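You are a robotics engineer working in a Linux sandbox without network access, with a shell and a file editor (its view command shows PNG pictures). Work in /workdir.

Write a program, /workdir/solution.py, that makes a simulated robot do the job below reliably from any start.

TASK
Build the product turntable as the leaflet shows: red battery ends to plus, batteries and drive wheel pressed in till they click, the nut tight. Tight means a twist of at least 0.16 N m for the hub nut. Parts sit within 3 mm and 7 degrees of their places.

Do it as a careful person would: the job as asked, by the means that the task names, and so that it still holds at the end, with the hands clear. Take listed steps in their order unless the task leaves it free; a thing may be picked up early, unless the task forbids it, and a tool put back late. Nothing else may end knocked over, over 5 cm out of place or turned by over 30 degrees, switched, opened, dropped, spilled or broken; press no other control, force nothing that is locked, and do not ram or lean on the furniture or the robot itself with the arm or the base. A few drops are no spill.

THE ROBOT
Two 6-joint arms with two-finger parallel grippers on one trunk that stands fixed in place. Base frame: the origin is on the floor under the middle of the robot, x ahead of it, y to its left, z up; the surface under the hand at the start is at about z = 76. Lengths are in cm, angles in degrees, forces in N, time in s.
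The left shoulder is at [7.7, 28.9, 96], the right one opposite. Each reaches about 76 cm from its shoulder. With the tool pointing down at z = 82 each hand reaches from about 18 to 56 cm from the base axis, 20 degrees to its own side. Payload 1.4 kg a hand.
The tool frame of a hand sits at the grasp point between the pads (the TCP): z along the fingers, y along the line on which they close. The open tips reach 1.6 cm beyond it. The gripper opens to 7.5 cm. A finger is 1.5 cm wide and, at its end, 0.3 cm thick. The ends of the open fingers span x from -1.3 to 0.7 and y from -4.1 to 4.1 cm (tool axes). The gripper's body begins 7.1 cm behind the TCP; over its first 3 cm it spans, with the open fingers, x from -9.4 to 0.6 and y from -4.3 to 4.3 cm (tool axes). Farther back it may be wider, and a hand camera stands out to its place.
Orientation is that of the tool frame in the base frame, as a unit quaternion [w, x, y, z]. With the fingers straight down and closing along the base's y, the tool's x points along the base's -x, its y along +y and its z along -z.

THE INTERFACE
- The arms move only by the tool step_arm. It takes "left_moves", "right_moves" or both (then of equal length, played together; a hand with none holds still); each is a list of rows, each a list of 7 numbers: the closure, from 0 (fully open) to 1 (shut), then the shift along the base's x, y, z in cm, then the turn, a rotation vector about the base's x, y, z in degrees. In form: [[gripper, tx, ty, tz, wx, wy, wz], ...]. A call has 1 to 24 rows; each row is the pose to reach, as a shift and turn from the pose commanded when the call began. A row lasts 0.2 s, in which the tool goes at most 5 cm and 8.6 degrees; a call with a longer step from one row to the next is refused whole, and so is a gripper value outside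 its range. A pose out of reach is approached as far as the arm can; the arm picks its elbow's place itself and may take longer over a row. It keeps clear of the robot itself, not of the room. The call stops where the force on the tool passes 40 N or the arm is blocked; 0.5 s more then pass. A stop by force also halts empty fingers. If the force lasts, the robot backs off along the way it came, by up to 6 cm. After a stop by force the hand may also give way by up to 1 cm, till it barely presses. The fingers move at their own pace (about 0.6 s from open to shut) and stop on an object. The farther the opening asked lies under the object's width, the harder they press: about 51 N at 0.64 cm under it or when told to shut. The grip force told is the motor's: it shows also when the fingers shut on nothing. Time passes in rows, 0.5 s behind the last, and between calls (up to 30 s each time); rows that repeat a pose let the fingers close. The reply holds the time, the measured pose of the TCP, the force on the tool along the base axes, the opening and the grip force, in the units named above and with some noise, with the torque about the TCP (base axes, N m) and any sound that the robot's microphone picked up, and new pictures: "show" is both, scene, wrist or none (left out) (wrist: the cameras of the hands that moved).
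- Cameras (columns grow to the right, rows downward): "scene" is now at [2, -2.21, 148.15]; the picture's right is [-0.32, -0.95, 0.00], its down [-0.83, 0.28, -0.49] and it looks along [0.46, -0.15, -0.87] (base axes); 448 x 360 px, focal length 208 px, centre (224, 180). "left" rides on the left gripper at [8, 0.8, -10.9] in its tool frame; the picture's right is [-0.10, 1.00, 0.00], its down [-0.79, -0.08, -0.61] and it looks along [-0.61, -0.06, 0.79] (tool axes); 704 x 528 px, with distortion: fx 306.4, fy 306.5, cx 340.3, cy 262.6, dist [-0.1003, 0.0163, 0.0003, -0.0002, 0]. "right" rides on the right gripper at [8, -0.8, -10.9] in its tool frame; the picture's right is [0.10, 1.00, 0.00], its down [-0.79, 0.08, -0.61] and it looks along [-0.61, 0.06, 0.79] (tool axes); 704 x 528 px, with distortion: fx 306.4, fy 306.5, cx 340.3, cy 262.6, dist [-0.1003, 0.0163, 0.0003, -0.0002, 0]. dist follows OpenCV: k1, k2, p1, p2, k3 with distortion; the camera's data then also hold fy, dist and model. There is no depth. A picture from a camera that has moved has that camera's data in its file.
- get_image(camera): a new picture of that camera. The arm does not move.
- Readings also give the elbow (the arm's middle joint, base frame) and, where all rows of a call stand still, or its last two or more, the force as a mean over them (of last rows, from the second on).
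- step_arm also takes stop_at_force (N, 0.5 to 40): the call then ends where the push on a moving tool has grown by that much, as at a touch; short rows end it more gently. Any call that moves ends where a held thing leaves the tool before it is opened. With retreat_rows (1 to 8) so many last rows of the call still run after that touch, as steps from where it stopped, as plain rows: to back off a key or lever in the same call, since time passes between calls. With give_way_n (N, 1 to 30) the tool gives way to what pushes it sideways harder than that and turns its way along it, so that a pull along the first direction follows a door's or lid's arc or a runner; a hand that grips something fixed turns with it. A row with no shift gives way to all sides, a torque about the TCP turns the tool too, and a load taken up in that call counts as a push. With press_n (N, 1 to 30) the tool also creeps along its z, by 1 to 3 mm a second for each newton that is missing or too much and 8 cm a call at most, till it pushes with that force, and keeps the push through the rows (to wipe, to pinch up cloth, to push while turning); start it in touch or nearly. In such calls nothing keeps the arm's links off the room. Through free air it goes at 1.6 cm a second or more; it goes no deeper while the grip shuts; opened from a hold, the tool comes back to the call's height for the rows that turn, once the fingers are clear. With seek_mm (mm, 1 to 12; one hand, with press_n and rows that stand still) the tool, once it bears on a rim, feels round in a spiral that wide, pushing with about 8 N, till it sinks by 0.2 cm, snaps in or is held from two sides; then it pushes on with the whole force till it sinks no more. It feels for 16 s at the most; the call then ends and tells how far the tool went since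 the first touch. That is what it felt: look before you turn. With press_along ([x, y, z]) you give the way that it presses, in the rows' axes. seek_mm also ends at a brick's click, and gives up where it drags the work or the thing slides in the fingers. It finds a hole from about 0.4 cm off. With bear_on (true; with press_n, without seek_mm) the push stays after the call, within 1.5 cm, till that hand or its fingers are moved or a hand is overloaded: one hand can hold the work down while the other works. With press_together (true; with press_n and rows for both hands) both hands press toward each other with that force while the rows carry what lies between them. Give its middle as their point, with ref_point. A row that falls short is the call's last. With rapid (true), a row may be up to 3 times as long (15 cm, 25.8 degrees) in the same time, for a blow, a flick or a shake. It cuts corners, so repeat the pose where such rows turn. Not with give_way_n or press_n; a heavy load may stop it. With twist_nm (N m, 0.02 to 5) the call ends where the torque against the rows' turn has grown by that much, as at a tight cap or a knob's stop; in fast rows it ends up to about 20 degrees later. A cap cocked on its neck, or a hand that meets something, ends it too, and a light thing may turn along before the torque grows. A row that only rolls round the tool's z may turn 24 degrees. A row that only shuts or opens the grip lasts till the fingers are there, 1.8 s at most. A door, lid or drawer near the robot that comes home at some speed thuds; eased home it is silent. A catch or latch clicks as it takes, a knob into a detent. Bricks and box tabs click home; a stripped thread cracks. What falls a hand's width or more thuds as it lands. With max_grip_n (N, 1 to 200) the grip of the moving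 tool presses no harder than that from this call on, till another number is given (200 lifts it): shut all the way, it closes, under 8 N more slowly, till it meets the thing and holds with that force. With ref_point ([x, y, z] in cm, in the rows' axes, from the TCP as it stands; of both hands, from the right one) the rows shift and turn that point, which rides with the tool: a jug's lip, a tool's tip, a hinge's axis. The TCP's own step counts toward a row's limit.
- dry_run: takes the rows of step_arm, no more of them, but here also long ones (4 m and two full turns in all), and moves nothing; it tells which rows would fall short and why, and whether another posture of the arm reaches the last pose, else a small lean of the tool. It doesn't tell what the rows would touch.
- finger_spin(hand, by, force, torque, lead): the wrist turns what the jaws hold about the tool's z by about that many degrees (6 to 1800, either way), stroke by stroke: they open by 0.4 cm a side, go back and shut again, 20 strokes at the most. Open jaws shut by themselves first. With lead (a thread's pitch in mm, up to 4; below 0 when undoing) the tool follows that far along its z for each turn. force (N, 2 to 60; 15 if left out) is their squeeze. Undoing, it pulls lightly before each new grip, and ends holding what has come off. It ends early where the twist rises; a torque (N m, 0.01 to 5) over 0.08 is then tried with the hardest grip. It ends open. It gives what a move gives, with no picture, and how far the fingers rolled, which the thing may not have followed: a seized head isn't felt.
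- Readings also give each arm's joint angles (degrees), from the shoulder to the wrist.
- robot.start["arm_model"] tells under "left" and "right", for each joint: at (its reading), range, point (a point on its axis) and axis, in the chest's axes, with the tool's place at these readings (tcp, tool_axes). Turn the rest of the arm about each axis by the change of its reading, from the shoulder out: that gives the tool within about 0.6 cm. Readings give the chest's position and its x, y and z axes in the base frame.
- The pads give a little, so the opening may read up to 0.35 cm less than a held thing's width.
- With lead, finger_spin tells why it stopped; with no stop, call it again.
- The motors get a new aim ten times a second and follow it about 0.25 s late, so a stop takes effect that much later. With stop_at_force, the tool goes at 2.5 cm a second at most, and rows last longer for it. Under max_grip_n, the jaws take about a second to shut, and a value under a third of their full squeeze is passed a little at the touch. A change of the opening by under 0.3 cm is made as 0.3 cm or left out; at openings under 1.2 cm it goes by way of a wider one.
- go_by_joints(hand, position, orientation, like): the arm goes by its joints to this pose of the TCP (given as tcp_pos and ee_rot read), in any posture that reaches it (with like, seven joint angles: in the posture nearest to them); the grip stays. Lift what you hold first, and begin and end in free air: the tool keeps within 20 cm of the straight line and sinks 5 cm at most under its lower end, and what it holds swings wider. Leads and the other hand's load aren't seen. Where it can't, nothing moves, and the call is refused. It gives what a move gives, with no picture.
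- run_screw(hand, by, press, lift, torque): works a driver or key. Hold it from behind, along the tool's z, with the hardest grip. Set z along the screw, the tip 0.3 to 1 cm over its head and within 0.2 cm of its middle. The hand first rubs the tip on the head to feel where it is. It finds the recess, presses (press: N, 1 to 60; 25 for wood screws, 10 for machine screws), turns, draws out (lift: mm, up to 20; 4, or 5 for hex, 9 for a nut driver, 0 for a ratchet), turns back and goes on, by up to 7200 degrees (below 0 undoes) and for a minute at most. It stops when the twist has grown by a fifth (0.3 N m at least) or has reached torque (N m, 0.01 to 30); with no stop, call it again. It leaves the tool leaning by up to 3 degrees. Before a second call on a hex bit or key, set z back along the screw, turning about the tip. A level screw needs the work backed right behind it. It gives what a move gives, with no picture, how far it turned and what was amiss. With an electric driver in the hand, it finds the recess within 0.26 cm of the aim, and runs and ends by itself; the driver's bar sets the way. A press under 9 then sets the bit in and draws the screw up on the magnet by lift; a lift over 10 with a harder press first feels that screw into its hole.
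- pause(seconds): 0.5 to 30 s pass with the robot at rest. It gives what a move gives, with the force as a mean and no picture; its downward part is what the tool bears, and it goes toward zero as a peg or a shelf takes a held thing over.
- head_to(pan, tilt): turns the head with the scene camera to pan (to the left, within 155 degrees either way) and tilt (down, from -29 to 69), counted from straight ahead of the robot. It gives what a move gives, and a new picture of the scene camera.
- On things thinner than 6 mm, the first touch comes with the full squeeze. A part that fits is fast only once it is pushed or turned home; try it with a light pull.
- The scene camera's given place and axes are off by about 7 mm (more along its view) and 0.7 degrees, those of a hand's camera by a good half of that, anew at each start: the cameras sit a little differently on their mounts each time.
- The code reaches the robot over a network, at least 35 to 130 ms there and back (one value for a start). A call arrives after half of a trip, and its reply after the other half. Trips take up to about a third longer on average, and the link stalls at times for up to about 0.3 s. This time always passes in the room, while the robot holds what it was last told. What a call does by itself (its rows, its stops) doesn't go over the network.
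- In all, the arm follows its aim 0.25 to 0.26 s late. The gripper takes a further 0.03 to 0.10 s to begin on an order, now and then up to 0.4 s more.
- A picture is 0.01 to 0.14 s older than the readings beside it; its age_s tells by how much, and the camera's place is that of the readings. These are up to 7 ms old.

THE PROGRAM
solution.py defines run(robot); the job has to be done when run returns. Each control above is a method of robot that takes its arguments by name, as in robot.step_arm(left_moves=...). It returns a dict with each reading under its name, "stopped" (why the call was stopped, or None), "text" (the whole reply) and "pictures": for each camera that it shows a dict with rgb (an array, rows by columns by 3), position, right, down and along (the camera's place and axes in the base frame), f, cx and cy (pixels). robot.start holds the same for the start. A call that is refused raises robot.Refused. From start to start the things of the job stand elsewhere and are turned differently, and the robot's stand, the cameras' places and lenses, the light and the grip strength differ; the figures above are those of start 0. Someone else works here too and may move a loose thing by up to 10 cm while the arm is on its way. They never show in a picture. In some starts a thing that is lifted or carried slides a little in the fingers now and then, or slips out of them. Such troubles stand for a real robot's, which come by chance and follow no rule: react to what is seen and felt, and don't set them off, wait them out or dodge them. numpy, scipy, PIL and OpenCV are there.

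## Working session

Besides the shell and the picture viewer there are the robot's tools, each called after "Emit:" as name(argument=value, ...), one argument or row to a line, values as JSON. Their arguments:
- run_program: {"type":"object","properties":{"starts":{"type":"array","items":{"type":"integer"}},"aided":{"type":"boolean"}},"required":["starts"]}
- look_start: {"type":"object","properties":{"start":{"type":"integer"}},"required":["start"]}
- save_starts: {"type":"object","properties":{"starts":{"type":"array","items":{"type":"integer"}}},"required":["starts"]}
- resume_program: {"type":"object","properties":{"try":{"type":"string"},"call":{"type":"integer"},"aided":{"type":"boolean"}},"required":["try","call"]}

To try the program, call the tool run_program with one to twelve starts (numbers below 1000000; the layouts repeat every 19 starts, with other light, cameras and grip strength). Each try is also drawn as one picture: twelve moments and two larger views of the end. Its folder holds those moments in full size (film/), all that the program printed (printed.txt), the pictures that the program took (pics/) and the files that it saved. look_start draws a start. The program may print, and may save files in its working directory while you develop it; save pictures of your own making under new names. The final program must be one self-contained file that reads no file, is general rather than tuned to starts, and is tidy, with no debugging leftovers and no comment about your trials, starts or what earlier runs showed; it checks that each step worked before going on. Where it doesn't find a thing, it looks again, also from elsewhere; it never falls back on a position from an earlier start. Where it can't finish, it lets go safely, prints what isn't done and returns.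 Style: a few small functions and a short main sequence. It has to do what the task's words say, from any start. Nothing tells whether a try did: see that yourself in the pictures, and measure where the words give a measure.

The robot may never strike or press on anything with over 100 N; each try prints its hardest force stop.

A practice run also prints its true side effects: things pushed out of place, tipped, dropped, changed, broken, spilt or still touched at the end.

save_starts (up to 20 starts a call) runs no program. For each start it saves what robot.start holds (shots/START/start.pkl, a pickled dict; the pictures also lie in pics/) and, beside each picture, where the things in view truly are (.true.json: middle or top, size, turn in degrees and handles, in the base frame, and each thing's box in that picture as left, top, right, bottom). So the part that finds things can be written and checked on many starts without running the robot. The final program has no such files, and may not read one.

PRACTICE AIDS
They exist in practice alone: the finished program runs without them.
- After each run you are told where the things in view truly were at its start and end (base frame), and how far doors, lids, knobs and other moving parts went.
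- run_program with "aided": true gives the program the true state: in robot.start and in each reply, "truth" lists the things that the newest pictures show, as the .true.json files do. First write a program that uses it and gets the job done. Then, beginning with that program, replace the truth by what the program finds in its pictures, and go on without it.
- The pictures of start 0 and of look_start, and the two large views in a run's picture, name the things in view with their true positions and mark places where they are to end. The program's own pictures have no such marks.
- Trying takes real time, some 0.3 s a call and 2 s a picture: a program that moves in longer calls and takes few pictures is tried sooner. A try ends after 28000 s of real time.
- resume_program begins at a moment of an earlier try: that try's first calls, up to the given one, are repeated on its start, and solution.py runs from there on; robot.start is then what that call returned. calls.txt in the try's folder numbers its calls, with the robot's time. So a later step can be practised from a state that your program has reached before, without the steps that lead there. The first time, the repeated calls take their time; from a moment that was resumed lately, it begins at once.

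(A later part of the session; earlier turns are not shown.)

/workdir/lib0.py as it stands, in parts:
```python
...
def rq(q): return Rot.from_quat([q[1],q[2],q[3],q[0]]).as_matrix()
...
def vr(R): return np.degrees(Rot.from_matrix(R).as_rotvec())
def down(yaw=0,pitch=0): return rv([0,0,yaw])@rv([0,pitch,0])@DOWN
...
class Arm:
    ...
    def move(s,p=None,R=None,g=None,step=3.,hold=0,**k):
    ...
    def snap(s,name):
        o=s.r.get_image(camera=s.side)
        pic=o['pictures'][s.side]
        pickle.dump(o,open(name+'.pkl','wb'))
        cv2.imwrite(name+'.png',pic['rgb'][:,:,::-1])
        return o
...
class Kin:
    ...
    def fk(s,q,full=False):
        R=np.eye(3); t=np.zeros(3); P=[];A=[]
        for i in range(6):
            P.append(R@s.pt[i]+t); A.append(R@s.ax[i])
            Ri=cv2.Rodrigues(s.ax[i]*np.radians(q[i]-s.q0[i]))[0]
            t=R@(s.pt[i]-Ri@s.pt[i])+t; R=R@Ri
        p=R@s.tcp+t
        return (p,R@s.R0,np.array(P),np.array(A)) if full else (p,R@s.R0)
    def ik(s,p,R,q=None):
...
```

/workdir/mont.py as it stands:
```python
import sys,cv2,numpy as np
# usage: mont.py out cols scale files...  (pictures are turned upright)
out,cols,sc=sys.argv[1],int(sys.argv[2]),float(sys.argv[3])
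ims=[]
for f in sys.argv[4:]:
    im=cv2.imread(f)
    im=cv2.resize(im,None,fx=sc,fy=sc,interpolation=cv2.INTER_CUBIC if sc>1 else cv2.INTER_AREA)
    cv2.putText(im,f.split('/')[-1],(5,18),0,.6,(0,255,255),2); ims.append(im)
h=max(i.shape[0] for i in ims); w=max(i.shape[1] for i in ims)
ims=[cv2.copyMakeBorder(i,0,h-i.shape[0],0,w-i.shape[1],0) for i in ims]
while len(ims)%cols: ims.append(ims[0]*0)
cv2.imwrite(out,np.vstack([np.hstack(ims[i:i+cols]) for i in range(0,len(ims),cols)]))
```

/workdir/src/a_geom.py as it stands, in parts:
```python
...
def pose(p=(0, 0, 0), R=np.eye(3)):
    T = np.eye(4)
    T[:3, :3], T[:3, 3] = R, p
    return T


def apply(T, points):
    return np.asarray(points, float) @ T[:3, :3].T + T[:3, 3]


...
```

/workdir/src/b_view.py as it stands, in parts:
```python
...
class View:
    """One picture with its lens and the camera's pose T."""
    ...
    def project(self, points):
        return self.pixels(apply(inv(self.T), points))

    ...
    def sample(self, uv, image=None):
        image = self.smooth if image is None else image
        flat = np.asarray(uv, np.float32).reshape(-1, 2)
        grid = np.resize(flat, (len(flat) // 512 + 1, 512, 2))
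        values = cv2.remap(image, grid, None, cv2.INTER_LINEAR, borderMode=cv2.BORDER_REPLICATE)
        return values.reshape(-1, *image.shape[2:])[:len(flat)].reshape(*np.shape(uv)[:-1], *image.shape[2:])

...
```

View /workdir/v/m.png

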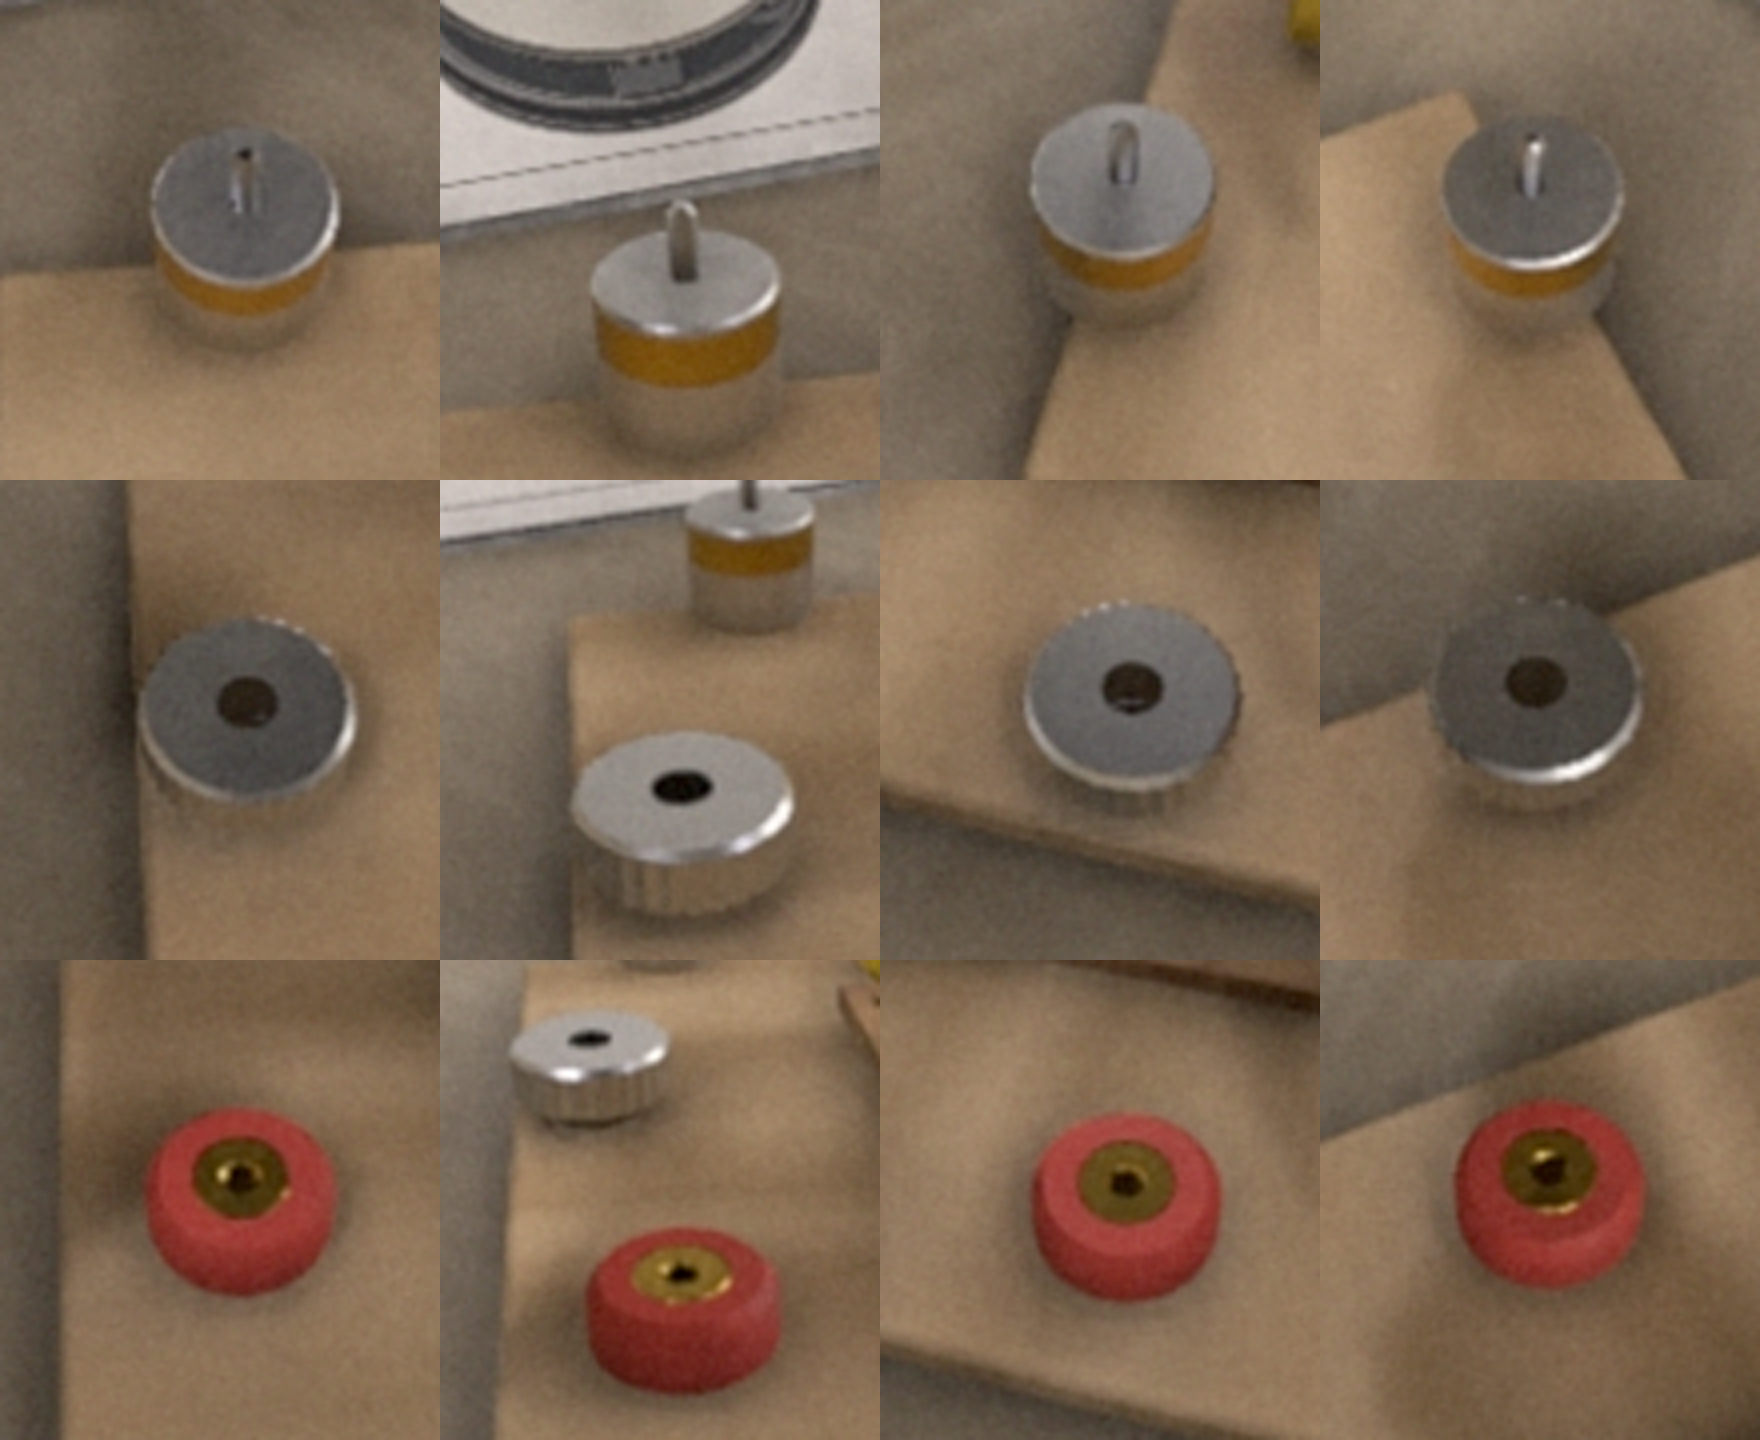

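View /workdir/v/m2.png

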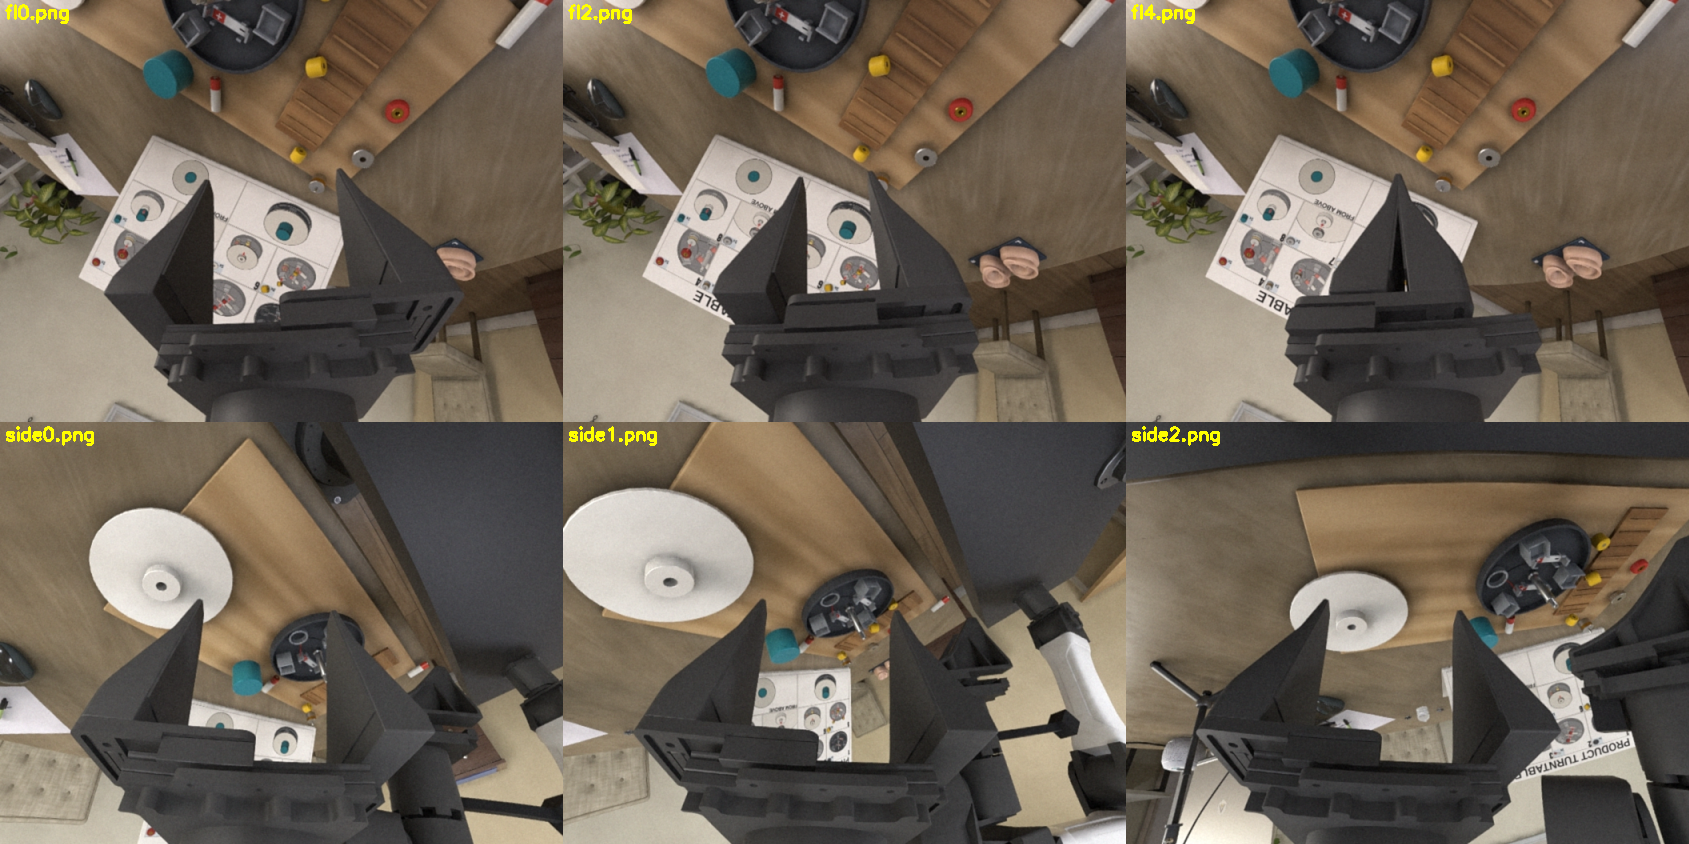

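```bash
cd /workdir
cat > ex.py <<'E'
def run(robot):
    L,Rr=Arm(robot,'left'),Arm(robot,'right')
    K=Kin(robot.start,'left')
    log=[]
    def mv(p,R,tag,**k):
        o=L.move(p,R,**k); log.append((tag,np.array(p),R,{a:b for a,b in o.items() if a!='pictures'}))
        if 'reach' in o['text']: print('short',tag)
    Rr.move([25,-35,99])
    rng=np.random.default_rng(0)
    for ci,(p0,R0) in enumerate((([38,12,88],down(-30,0)),([48,5,88],down(-30,-20)))):
        q0,m=K.ik(np.array(p0,float),R0,[0,20,80,50,90,0]); print(q0,m)
        mv(p0,R0,('c',ci),hold=2)
        seq=list(np.arange(0,2.01,.25))+list(np.arange(1.8,-2.01,-.2))+[-1.5,-1,-.5,0]
        for s in seq:
            p,R=K.fk(q0+s*np.array([1,1,1,1,1,1])); mv(p,R,('s',ci,s),hold=1)
        for i in range(10):
            p,R=K.fk(q0+rng.normal(size=6)*1.5); mv(p,R,('r',ci,i),hold=2)
    pickle.dump((robot.start['arm_model'],log),open('log.pkl','wb'))
    print(robot.dry_run(left_moves=[[0,0,0,0,0,0,0]]))
    print(robot.dry_run(left_moves=[[0,0,0,2,0,0,0],[0,30,0,0,0,0,0]]))
    L.move([33,8,88],down(0,0),g=.5)
    o=L.move([33,8,88],down(0,0),g=.5,hold=3); pickle.dump(o,open('sideL.pkl','wb'))
    KR=Kin(robot.start,'right')
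    for i,(p,R) in enumerate([([30,-16,93],down(70,-40)),([30,-13,92],down(80,-50)),([30,-10,92],down(80,-55))]):
        print(KR.ik(np.array(p,float),R,[0,20,80,50,90,0]))
        o=Rr.move(p,R,hold=1); Rr.snap(f'side{i}')
        if 'reach' in o['text']: print('short'); break
    o=L.move([36,11,88],down(-60,0),hold=3); pickle.dump(o,open('sideL3.pkl','wb'));Rr.snap('side3')
    o=L.move([36,11,88],down(-100,0),hold=3); pickle.dump(o,open('sideL4.pkl','wb'));Rr.snap('side4')
E
cat lib0.py ex.py > solution.py
```

```text
(no output)
```

Emit:
run_program(
  starts=[16],
)

```text
start 16: the program ran to its end; ended at 115 s after 103 calls; force stops 0; side effects: none; picture: runs/006_start16/film.png
truly, at the start (base frame, cm): turntable base middle [34.5, 2.7, 80.7], turned -91.0 degrees; roller middle [48.4, 19.2, 77.8], turned -179.0 degrees; roller middle [29.5, 12.0, 77.7], turned -93.0 degrees; roller middle [36.1, 15.0, 78.5], turned 136.0 degrees; motor middle [50.9, 24.5, 78.4], turned -101.0 degrees; platter middle [39.5, -24.4, 78.2], turned 114.0 degrees; plinth middle [47.2, -2.4, 78.9], turned -179.0 degrees; battery middle [47.1, 4.4, 77.5], turned -163.0 degrees; battery middle [22.4, 28.2, 77.5], turned -170.0 degrees; drive wheel middle [35.4, 25.8, 77.3], turned -91.0 degrees; hub nut middle [42.7, 26.7, 77.5], turned -174.0 degrees; birch work board middle [36.5, 0.4, 76.4], turned -91.0 degrees; ribbed parts board middle [35.8, 17.7, 77.2], turned -91.0 degrees; demonstration ear block middle [51.5, 53.4, 78.1], turned -90.0 degrees; turntable leaflet middle [69.2, 16.1, 89.3], turned -79.0 degrees
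truly, at the end (base frame, cm): turntable base middle [34.5, 2.7, 80.7], turned -91.0 degrees; roller middle [48.4, 19.2, 77.8], turned -179.0 degrees; roller middle [29.5, 12.0, 77.7], turned -93.0 degrees; roller middle [36.1, 15.0, 78.5], turned 136.0 degrees; motor middle [50.9, 24.5, 78.4], turned -101.0 degrees; platter middle [39.5, -24.4, 78.2], turned 114.0 degrees; plinth middle [47.2, -2.4, 78.9], turned -179.0 degrees; battery middle [47.1, 4.4, 77.5], turned -163.0 degrees; battery middle [22.4, 28.2, 77.5], turned -170.0 degrees; drive wheel middle [35.4, 25.8, 77.3], turned -91.0 degrees; hub nut middle [42.7, 26.7, 77.5], turned -174.0 degrees; ribbed parts board middle [35.8, 17.7, 77.2], turned -91.0 degrees; birch work board middle [36.5, 0.4, 76.4], turned -91.0 degrees; turntable leaflet middle [69.2, 16.1, 89.3], turned -79.0 degrees
[29.42215275 33.59868594 83.85992743 62.55269898 89.99707701 -0.57735896] 25.447301015929042
[30.78382654 42.4028804  69.15546266 48.45457837 90.26576565  0.73694563] 39.545421634997695
{'stopped': None, 'text': 'every row is in reach', 'every row is in reach': '', 'pictures': {}}
{'stopped': None, 'text': "left hand would fall short: row 2 (row 2: the arm can't take that pose from this posture; short by 22.8 cm and 0.0 degrees; no clear posture reaches the last pose from here)", 'left hand would fall short': "row 2 (row 2: the arm can't take that pose from this posture; short by 22.8 cm and 0.0 degrees; no clear posture reaches the last pose from here)", 'pictures': {}}
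(array([ 18.36091222, -15.81784676, 133.95544767,  34.3613172 ,
        59.72853784, -44.06253624]), np.float64(41.04455233129099))
(array([ 18.02671107, -12.34199105, 137.65017767,  25.45092419,
        47.44666054, -50.36917657]), np.float64(37.349822329622526))
(array([ 22.36082048, -11.83772473, 140.96584204,  13.48220404,
        46.21042882, -42.14683973]), np.float64(34.03415796183589))
```

```bash
cd /workdir && cat > an1.py <<'E'
from lib0 import *
np.set_printoptions(suppress=True,precision=2,linewidth=170)
st=pickle.load(open('shots/16/start.pkl','rb')); K=Kin(st,'left')
am,log=pickle.load(open('runs/006_start16/log.pkl','rb'))
q=[0,20,80,50,90,0]; prev=None; D=[];TT=[]
for tag,p,R,o in log:
    qc,_=K.ik(p,R,q); q=qc
    qm,_=K.ik(np.array(o['left_tcp_pos']),rq(o['left_ee_rot']),qc)
    pc,Rc,P,A=K.fk(qm,True)
    F=np.array(o.get('left_mean force',o['left_ft_force'])); M=np.array(o['left_moment'])
    tau=np.cross(A,pc-P)@F/100+A@M
    D.append(qc-qm);TT.append(tau)
    if prev is not None and (tag[1]==0 and (tag[0]=='r' or len(D)%2) or tag[0]=='r'): print(tag[:2],'cmd-meas',qc-qm,'moved',qm-prev,'tau',tau)
    prev=qm
D=np.array(D);TT=np.array(TT)
for j in range(6): print(j,np.polyfit(np.radians(D[:,j]),TT[:,j],1), np.std(TT[:,j]-np.polyval(np.polyfit(D[:,j],TT[:,j],1),D[:,j])))
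print(qm,o['left_joint angles'])
E
python3 an1.py; R=runs/006_start16; python3 mont.py v/m2.png 2 1.2 $R/side{1,2,3,4}.png
```

```text
('s', 0) cmd-meas [ 0.38  0.83 -0.68 -0.21  0.34  0.03] moved [ 0.34  0.54 -0.06  0.07  0.33  0.12] tau [-0.34  0.22  1.07  0.89  0.09 -0.08]
('s', 0) cmd-meas [0.46 0.73 0.06 0.15 0.73 0.49] moved [ 0.22  0.15 -0.08  0.18  0.05  0.11] tau [-0.   -0.34 -0.08  0.13 -0.01 -0.02]
('s', 0) cmd-meas [0.22 0.63 0.01 0.17 0.52 0.22] moved [0.42 0.48 0.39 0.42 0.34 0.44] tau [-0.53 -0.24 -0.5  -0.33  0.21 -0.11]
('s', 0) cmd-meas [ 0.3   0.98 -0.44  0.56  0.54  0.42] moved [0.14 0.06 0.78 0.02 0.11 0.15] tau [-0.26 -0.04  0.26  0.25  0.1  -0.07]
('s', 0) cmd-meas [ 0.09  0.64 -0.44  0.25  0.36  0.18] moved [-0.01  0.29 -0.26  0.34  0.    0.14] tau [-0.13 -0.06  0.75  0.74  0.04 -0.07]
('s', 0) cmd-meas [-0.02  0.31 -0.62 -0.01  0.18 -0.13] moved [-0.18  0.03 -0.31  0.   -0.15  0.03] tau [-0.31 -0.25 -0.6  -0.34  0.17 -0.  ]
('s', 0) cmd-meas [-0.32 -0.09 -0.71 -0.38 -0.32 -0.43] moved [-0.11 -0.02 -0.26 -0.09 -0.   -0.11] tau [ 0.08  0.56  0.59  0.18 -0.06  0.09]
('s', 0) cmd-meas [-0.31 -0.41 -0.58 -0.46 -0.41 -0.43] moved [-0.3  -0.1  -0.21 -0.01 -0.25 -0.31] tau [ 0.23  0.16  0.29  0.16 -0.1   0.06]
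('s', 0) cmd-meas [-0.42 -0.85 -0.39 -0.57 -0.81 -0.76] moved [-0.15  0.07 -0.4  -0.03 -0.02 -0.04] tau [ 0.3   0.38  0.41  0.14 -0.09  0.06]
('s', 0) cmd-meas [-0.29 -0.64 -0.94 -0.17 -0.49 -0.5 ] moved [-0.15 -0.5   0.22 -0.61 -0.24 -0.05] tau [ 0.2   0.12 -0.06 -0.12 -0.06  0.05]
('s', 0) cmd-meas [-0.36 -0.74 -0.53 -0.29 -0.54 -0.56] moved [-0.17 -0.21 -0.13 -0.19 -0.22 -0.06] tau [ 0.12  0.16 -0.37 -0.45 -0.05  0.07]
('s', 0) cmd-meas [-0.29 -0.81 -0.86 -0.27 -0.55 -0.27] moved [-0.27 -0.39  0.07 -0.46 -0.28 -0.27] tau [ 0.29  0.48  0.46  0.12 -0.11  0.06]
('s', 0) cmd-meas [-0.22 -0.79 -0.89 -0.22 -0.65 -0.44] moved [-0.16 -0.08 -0.1  -0.05  0.05 -0.05] tau [ 0.29  0.7   0.44 -0.   -0.09  0.04]
('s', 0) cmd-meas [-0.42 -0.92 -0.48 -0.6  -0.83 -0.54] moved [-0.13 -0.05 -0.06 -0.03 -0.09  0.01] tau [0.1  0.43 0.36 0.06 0.02 0.03]
('s', 0) cmd-meas [-0.1   0.13 -0.42  0.3  -0.29  0.26] moved [ 0.25 -0.05  0.23 -0.05  0.1   0.11] tau [-0.07  0.04 -0.35 -0.38 -0.   -0.03]
('s', 0) cmd-meas [0.36 1.09 0.03 0.59 0.62 0.6 ] moved [0.45 0.03 0.31 0.63 0.14 0.32] tau [-0.08 -0.71 -1.12 -0.61  0.06 -0.08]
('r', 0) cmd-meas [ 0.2   0.79  0.12  0.8  -0.05  0.46] moved [ 0.26 -0.04  1.04  0.05 -0.02  0.73] tau [-0.19 -0.51 -0.52 -0.19  0.12 -0.05]
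('r', 0) cmd-meas [ 0.14  0.94 -1.31 -0.12 -0.15 -0.07] moved [ 1.82  1.47 -0.59 -1.15 -0.04  0.05] tau [-0.22  0.63  1.6   1.18  0.1  -0.05]
('r', 0) cmd-meas [-0.36 -0.78 -0.97  0.53  0.01 -0.29] moved [-4.94 -0.03 -1.14  0.15 -0.04 -0.32] tau [ 0.02  0.7   0.2  -0.32 -0.02  0.02]
('r', 0) cmd-meas [ 0.22  0.83  0.46  0.69 -0.15  0.41] moved [ 3.53  0.28  0.24  2.99 -0.03  0.3 ] tau [-0.1  -0.42 -0.14  0.14  0.09 -0.03]
('r', 0) cmd-meas [ 0.33 -0.42 -0.48 -0.64  0.16  0.15] moved [ 0.63 -0.17  0.02 -2.11  0.    0.06] tau [-0.04  0.71  1.    0.54 -0.01  0.01]
('r', 0) cmd-meas [-0.42 -0.92  0.46  0.27  0.43  0.11] moved [-2.12  0.05 -0.06  1.28  0.74  0.24] tau [ 0.17  0.15 -0.36 -0.47 -0.09 -0.01]
('r', 0) cmd-meas [-0.07 -0.71  0.68  0.38 -0.65  0.4 ] moved [ 0.18 -0.09  1.19  1.32 -1.13  1.46] tau [-0.12 -0.17 -0.87 -0.73  0.05  0.  ]
('r', 0) cmd-meas [ 0.27  0.42  0.06 -0.57  0.63  0.25] moved [ 2.66  0.23 -0.16 -1.76  2.8   0.82] tau [-0.22  0.    0.4   0.44  0.06 -0.09]
('r', 0) cmd-meas [ 0.4   1.02 -0.1  -0.17 -0.26 -0.1 ] moved [ 0.55  0.2   0.31 -1.74 -1.31 -1.6 ] tau [-0.2  -0.36  0.02  0.31  0.13 -0.  ]
('r', 0) cmd-meas [-0.3  -0.34  0.03  1.02 -0.46 -0.27] moved [-3.93 -0.03 -0.02  1.67 -1.57 -1.8 ] tau [ 0.08 -0.27 -0.9  -0.74  0.    0.03]
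('r', 1) cmd-meas [-0.16 -0.8   0.67 -0.12  0.51 -0.02] moved [-0.29 -0.06  1.84  0.03  0.4  -0.04] tau [ 0.1  -0.38 -1.35 -1.18 -0.07  0.05]
('r', 1) cmd-meas [ 0.28  0.62 -0.59 -0.53  0.23  0.25] moved [ 2.59  2.32 -0.4  -2.15 -0.13  1.15] tau [-0.2   0.83  1.68  1.3   0.06 -0.03]
('r', 1) cmd-meas [-0.29 -1.   -0.16  0.55 -0.64  0.27] moved [-0.3  -1.29  1.35  0.24 -0.2   0.36] tau [ 0.22 -0.45 -1.75 -1.55 -0.02 -0.02]
('r', 1) cmd-meas [-0.36  1.2  -0.62  0.52 -0.19 -0.38] moved [-1.36  1.74 -2.    1.05 -0.02 -2.39] tau [ 0.18  0.69  1.61  1.29 -0.06  0.01]
('r', 1) cmd-meas [-0.27 -0.77 -0.11  1.08 -0.68  0.38] moved [-2.09 -0.09  0.09  2.33 -0.08  3.41] tau [ 0.13 -0.35 -1.36 -1.22 -0.02 -0.01]
('r', 1) cmd-meas [ 0.31  0.55 -0.37 -0.69  0.38 -0.4 ] moved [ 0.91  0.1  -1.26 -1.27  0.45 -0.2 ] tau [-0.24  0.43  0.99  0.82  0.03 -0.05]
('r', 1) cmd-meas [ 0.12 -0.87 -0.59 -0.2   0.43 -0.18] moved [ 0.86 -1.82 -1.14 -1.49  0.33 -0.29] tau [-0.02  0.63  0.15 -0.15 -0.08  0.03]
('r', 1) cmd-meas [-0.14 -0.68 -0.22  0.07 -0.35 -0.35] moved [-0.22 -0.92  2.94 -0.09 -1.05 -0.38] tau [-0.02 -0.66 -1.84 -1.49  0.05  0.03]
('r', 1) cmd-meas [-0.24  1.15 -1.58  1.16  0.27 -0.17] moved [-3.03  0.36 -0.82  0.99  0.34 -0.81] tau [ 0.1   1.12  2.04  1.47 -0.07  0.04]
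('r', 1) cmd-meas [ 0.2  -0.34 -0.49  1.11  0.42  0.12] moved [ 3.98 -0.22  1.92  0.98  1.23  1.16] tau [-0.17 -0.41 -1.2  -0.99  0.03 -0.02]
0 [-31.53  -0.03] 0.16147374759831024
1 [-13.62   0.09] 0.474299482203635
2 [-60.29  -0.35] 0.7261037252958744
3 [-16.96   0.06] 0.6219578356438561
4 [3.29 0.01] 0.07725817712471812
5 [-5.19 -0.01] 0.03132267806084897
[31.63 41.61 71.79 48.43 91.12  2.36] [31.6, 41.7, 0.0, 71.6, 48.5, 91.1, 2.4]
```

View /workdir/v/m2.png

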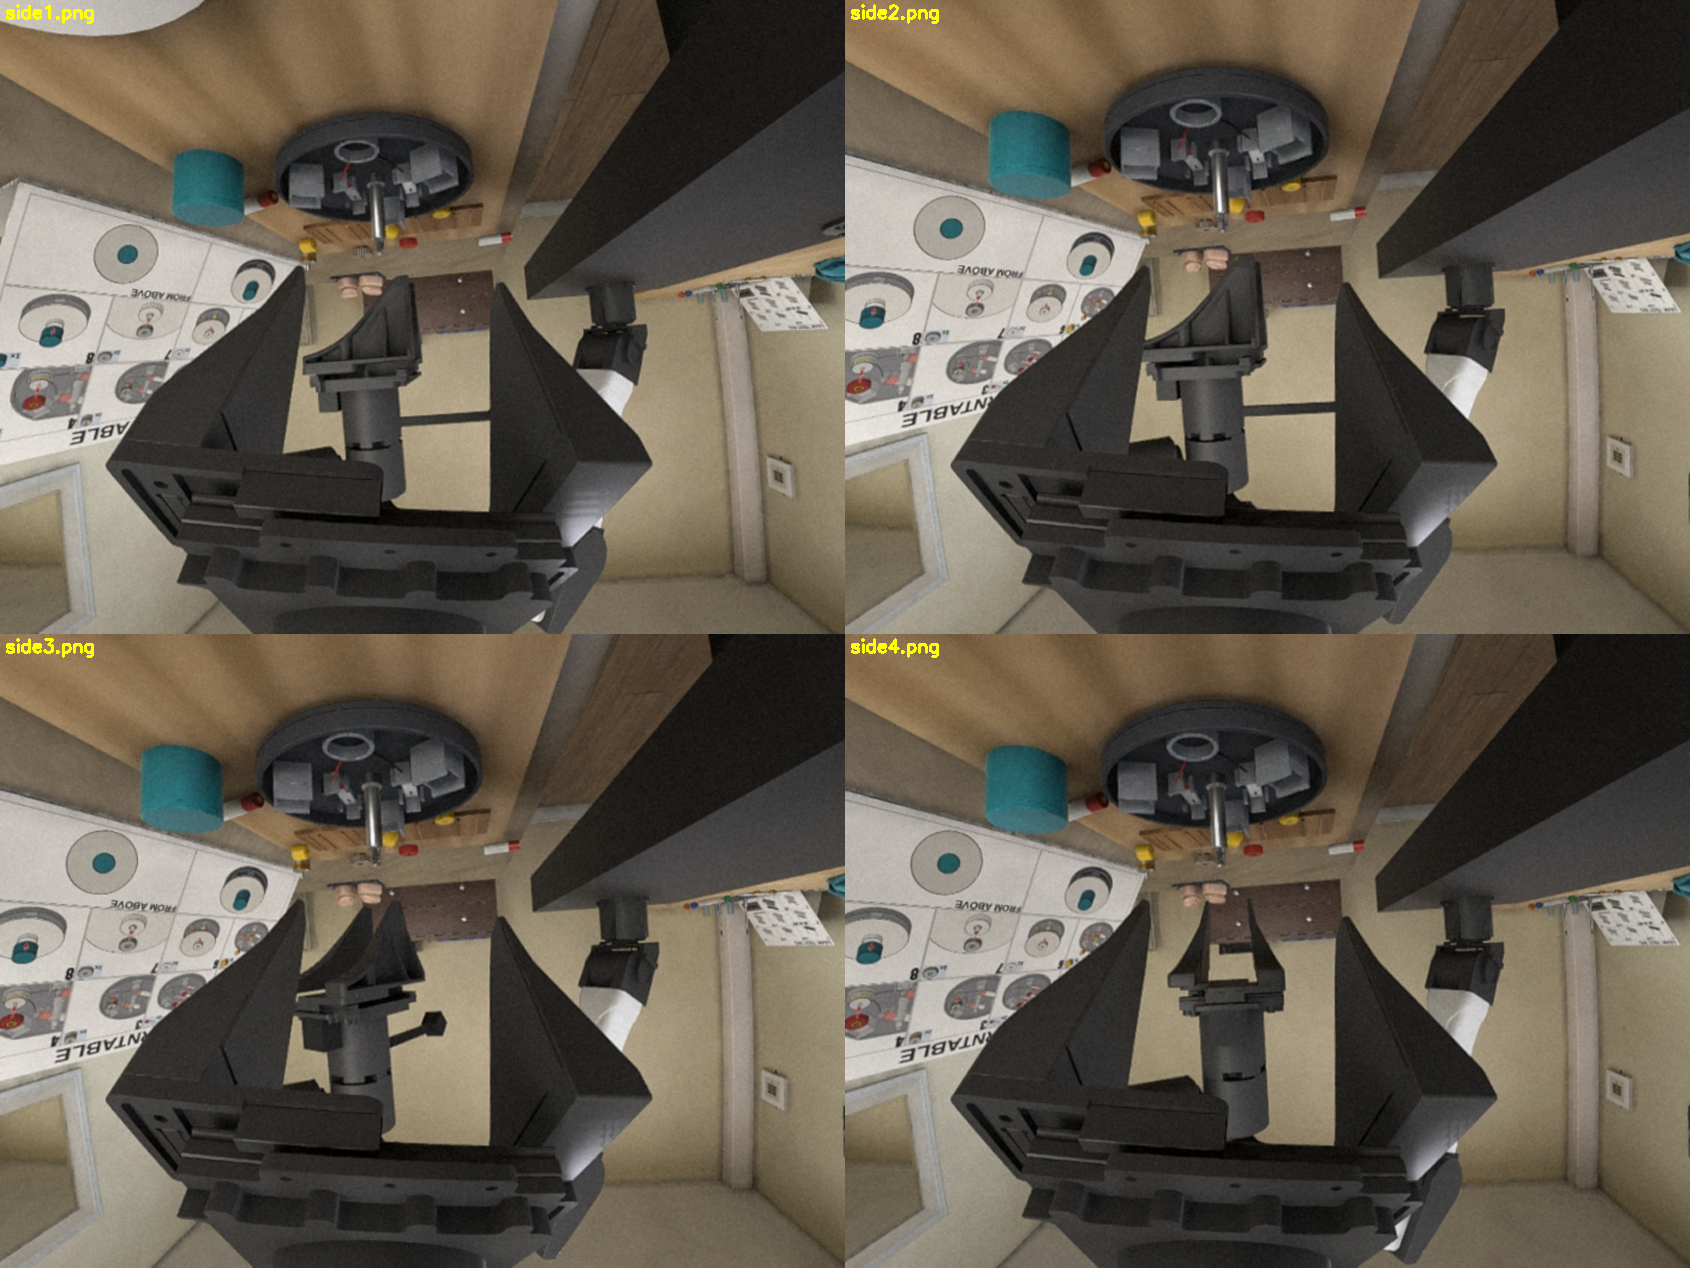

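```bash
cd /workdir && cat > an1.py <<'E'
from lib0 import *
np.set_printoptions(suppress=True,precision=2,linewidth=170)
st=pickle.load(open('shots/16/start.pkl','rb')); K=Kin(st,'left')
am,log=pickle.load(open('runs/006_start16/log.pkl','rb'))
q=[0,20,80,50,90,0]
for tag,p,R,o in log[:34]:
    qc,_=K.ik(p,R,q); q=qc
    if tag[0]=='c': q0=qc; continue
    qm=np.array(o['left_joint angles'])[Kin.IDX]
    print(round(tag[2],2),qm-q0,K.fk(qm)[0]-o['left_tcp_pos'],o.get('left_mean force'))
E
python3 an1.py
python3 - <<'E'
import pickle,numpy as np,cv2
exec(open('/workdir/src/a_geom.py').read()+open('/workdir/src/b_view.py').read())
R='/workdir/runs/006_start16/'
v=View(pickle.load(open(R+'side2.pkl','rb'))['pictures']['right'])
def tool(f):
    o=pickle.load(open(R+f,'rb')); q=o['left_ee_rot']; return pose(o['left_tcp_pos'],Rotation.from_quat(q[1:]+q[:1]).as_matrix())
def rect(v,T,ax,off):
    S=50; A,B=np.meshgrid(np.arange(-12*S,6*S)/S if ax==0 else np.arange(-7*S,7*S)/S,np.arange(-16*S,3*S)/S)
    P=np.stack([A,0*A+off,B] if ax==0 else [0*A+off,A,B],-1)
    im=v.sample(v.project(apply(T,P)),v.rgb.astype(np.float32))
    im=(255*(im[...,::-1]/255)**.55).astype(np.uint8).copy()
    for a in range(int(A.min()),int(A.max())+1):
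        cv2.putText(im,str(a),(int((a-A.min())*S),12),0,.45,(0,255,255))
        for b in range(-16,3): cv2.circle(im,(int((a-A.min())*S),(b+16)*S),1,(0,255,0),-1)
    for b in range(-16,3): cv2.putText(im,str(b),(0,(b+16)*S),0,.45,(0,255,255))
    return im
v4=View(pickle.load(open(R+'side4.pkl','rb'))['pictures']['right'])
cv2.imwrite('/workdir/v/m.png',np.hstack([rect(v,tool('sideL.pkl'),0,-1.9),rect(v4,tool('sideL4.pkl'),1,-2)]))
E
```

```text
0.0 [-0.52 -1.2   0.94  0.35 -0.4   0.08] [0.06 0.01 0.05] [-3.39, 2.12, -0.21]
0.25 [-0.12 -0.6   0.94  0.45 -0.1   0.08] [ 0.  0. -0.] None
0.5 [ 0.08 -0.1   0.64  0.55 -0.1   0.18] [-0.   -0.03  0.03] None
0.75 [0.28 0.   0.64 0.65 0.   0.38] [ 0.   -0.01  0.03] None
1.0 [0.68 0.1  0.84 0.65 0.4  0.68] [-0.01 -0.05  0.02] None
1.25 [0.98 0.6  1.24 1.05 0.7  0.98] [0.03 0.01 0.  ] None
1.5 [1.28 0.7  1.44 1.15 1.   1.18] [-0.01 -0.   -0.01] None
1.75 [1.48 0.8  2.14 1.25 1.2  1.38] [-0.01 -0.02  0.  ] None
2.0 [1.78 1.   2.34 1.35 1.5  1.58] [-0.   -0.02 -0.  ] None
1.8 [1.78 1.1  2.34 1.55 1.5  1.58] [-0.05  0.01  0.  ] None
1.6 [1.68 1.1  2.34 1.45 1.4  1.58] [-0.05 -0.02 -0.02] None
1.4 [1.48 1.1  2.04 1.35 1.3  1.48] [ 0.01 -0.01 -0.02] None
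1.2 [1.48 1.1  1.94 1.45 1.4  1.58] [ 0.02 -0.02  0.01] None
1.0 [1.28 1.1  1.64 1.45 1.3  1.38] [0.02 0.02 0.03] None
0.8 [1.18 1.1  1.44 1.05 1.3  1.28] [ 0.    0.04 -0.01] None
0.6 [0.98 1.1  1.14 1.15 1.   1.08] [-0.05 -0.02 -0.02] None
0.4 [0.78 1.   0.94 0.85 1.   0.98] [-0.   -0.01  0.01] None
0.2 [0.68 1.   0.64 0.75 1.   0.88] [-0.02 -0.02  0.01] None
0.0 [0.18 0.8  0.64 0.55 0.6  0.38] [0.   0.07 0.04] None
-0.2 [0.08 0.5  0.64 0.05 0.3  0.38] [ 0.01 -0.    0.  ] None
-0.4 [-0.12  0.3   0.04 -0.15  0.1  -0.02] [0.03 0.01 0.03] None
-0.6 [-0.22  0.1  -0.06 -0.25  0.   -0.02] [-0.02  0.02  0.02] None
-0.8 [-0.42  0.1  -0.16 -0.35 -0.1  -0.52] [0.03 0.   0.04] None
-1.0 [-0.62 -0.2  -0.16 -0.75 -0.4  -0.72] [ 0.   -0.05  0.01] None
-1.2 [-1.02 -0.6  -0.36 -1.15 -0.7  -0.92] [0.01 0.03 0.02] None
-1.4 [-1.22 -0.6  -0.46 -1.15 -0.8  -0.92] [-0.03  0.02 -0.03] None
-1.6 [-1.22 -0.9  -1.16 -1.25 -0.9  -1.22] [-0.02 -0.02 -0.  ] None
-1.8 [-1.42 -1.   -1.16 -1.35 -1.   -1.22] [0.01 0.01 0.  ] None
-2.0 [-1.62 -1.6  -1.26 -1.85 -1.3  -1.82] [ 0.01 -0.03 -0.01] None
-1.5 [-1.42 -1.6  -1.26 -1.65 -1.2  -1.72] [ 0.03 -0.    0.06] None
-1 [-1.22 -1.6  -0.96 -1.65 -1.2  -1.32] [ 0.01 -0.05  0.04] None
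-0.5 [-0.82 -1.5  -0.66 -0.95 -1.1  -1.02] [-0.02 -0.02 -0.  ] None
0 [-0.22 -1.   -0.06 -0.75 -0.7  -0.62] [-0.04 -0.01 -0.03] None
```

View /workdir/v/m.png

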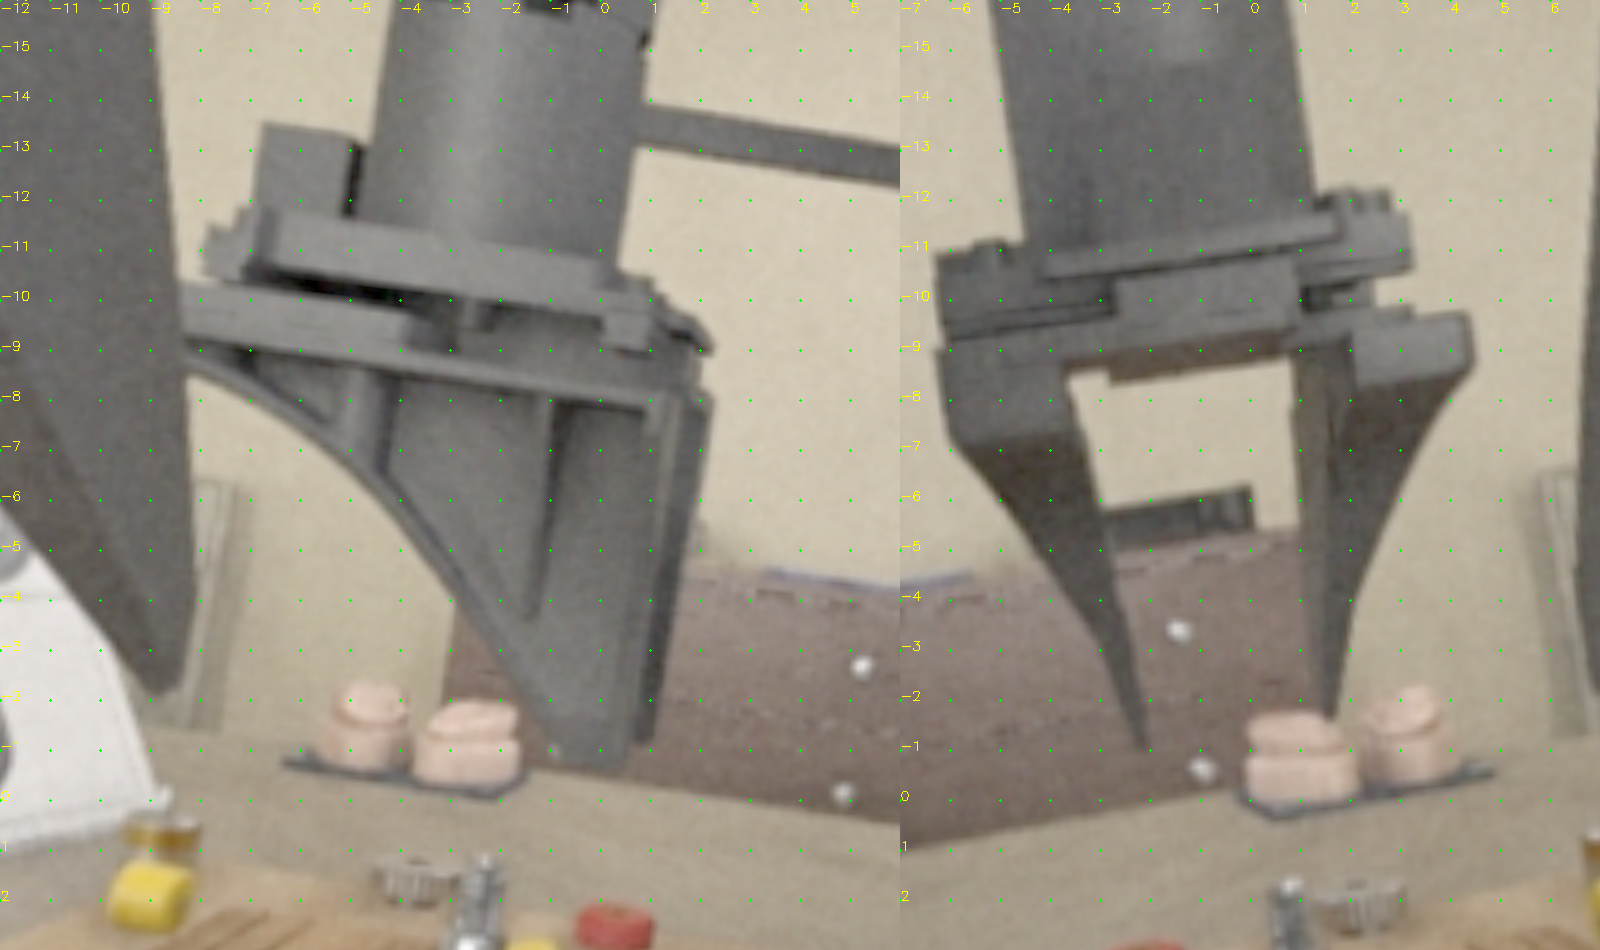

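```bash
cd /workdir
cat > ex.py <<'E'
def run(robot):
    np.set_printoptions(suppress=True,precision=2,linewidth=170)
    L,Rr=Arm(robot,'left'),Arm(robot,'right')
    K=Kin(robot.start,'left')
    Rr.move([25,-35,99])
    rng=np.random.default_rng(0)
    def path(qs):
        rows=[]
        for q in qs:
            p,R=K.fk(q); rows.append([0,*(p-L.cp),*vr(R@L.cR.T)])
        o=L.rows(rows); L.cp,L.cR=p,R
        return np.array(o['left_joint angles'])[Kin.IDX]
    D=np.array([.35,.9,.7,.6,.6,.5])
    for ci,(p0,R0) in enumerate((([35,6,87],down(-30,0)),([48,5,88],down(-30,-20)),([30,8,87],down(-90,-10)))):
        p0=np.array(p0,float)
        q0,m=K.ik(p0,R0,[0,20,80,50,90,0]); q1,_=K.ik(p0-[0,0,1],R0,q0); print('dq down',q1-q0)
        s=np.where(q1-q0>0,1,-1)
        L.move(p0,R0)
        for t in range(2):
            qt=q0+rng.normal(size=6)*.7; pt,Rt=K.fk(qt)
            for name,prof in (('dither',[2,-1.8,1.6,-1.4,1.2,-1,.8,-.6,.4,-.2,0]),('dither2',[2,2,-1.7,-1.7,1.4,1.4,-1.1,-1.1,.8,.8,-.5,-.5,.2,0])):
                qm=path([qt+a*D*s for a in prof]); print(ci,name,(L.p-pt)*10,qm-qt)
            for name,prof in (('slow',[-2,-4,-4,-3,-2,-1,0]),('fast',[-3,-4,-4,-2,0])):
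                b=D*s*.6
                for it in range(4):
                    qm=path([qt+b+a*D*s for a in prof]); 
                    qe,_=K.ik(L.p,K.fk(qm)[1],qm)
                    print(ci,name,(L.p-pt)*10,qm-qt,b*s)
                    b=b-(qe-qt)*.8
                    if name=='fast' and ci!=1 and t==0: pickle.dump((L.last,L.snap('x')['pictures']),open(f'rep{ci}_{it}.pkl','wb'))
            for k in range(3):
                qq,_=K.ik(pt-[0,0,.4*(k+1)],Rt,qt); path([qq+b]); print('   down',(L.p-pt)*10)
E
cat lib0.py ex.py > solution.py
```

```text
(no output)
```

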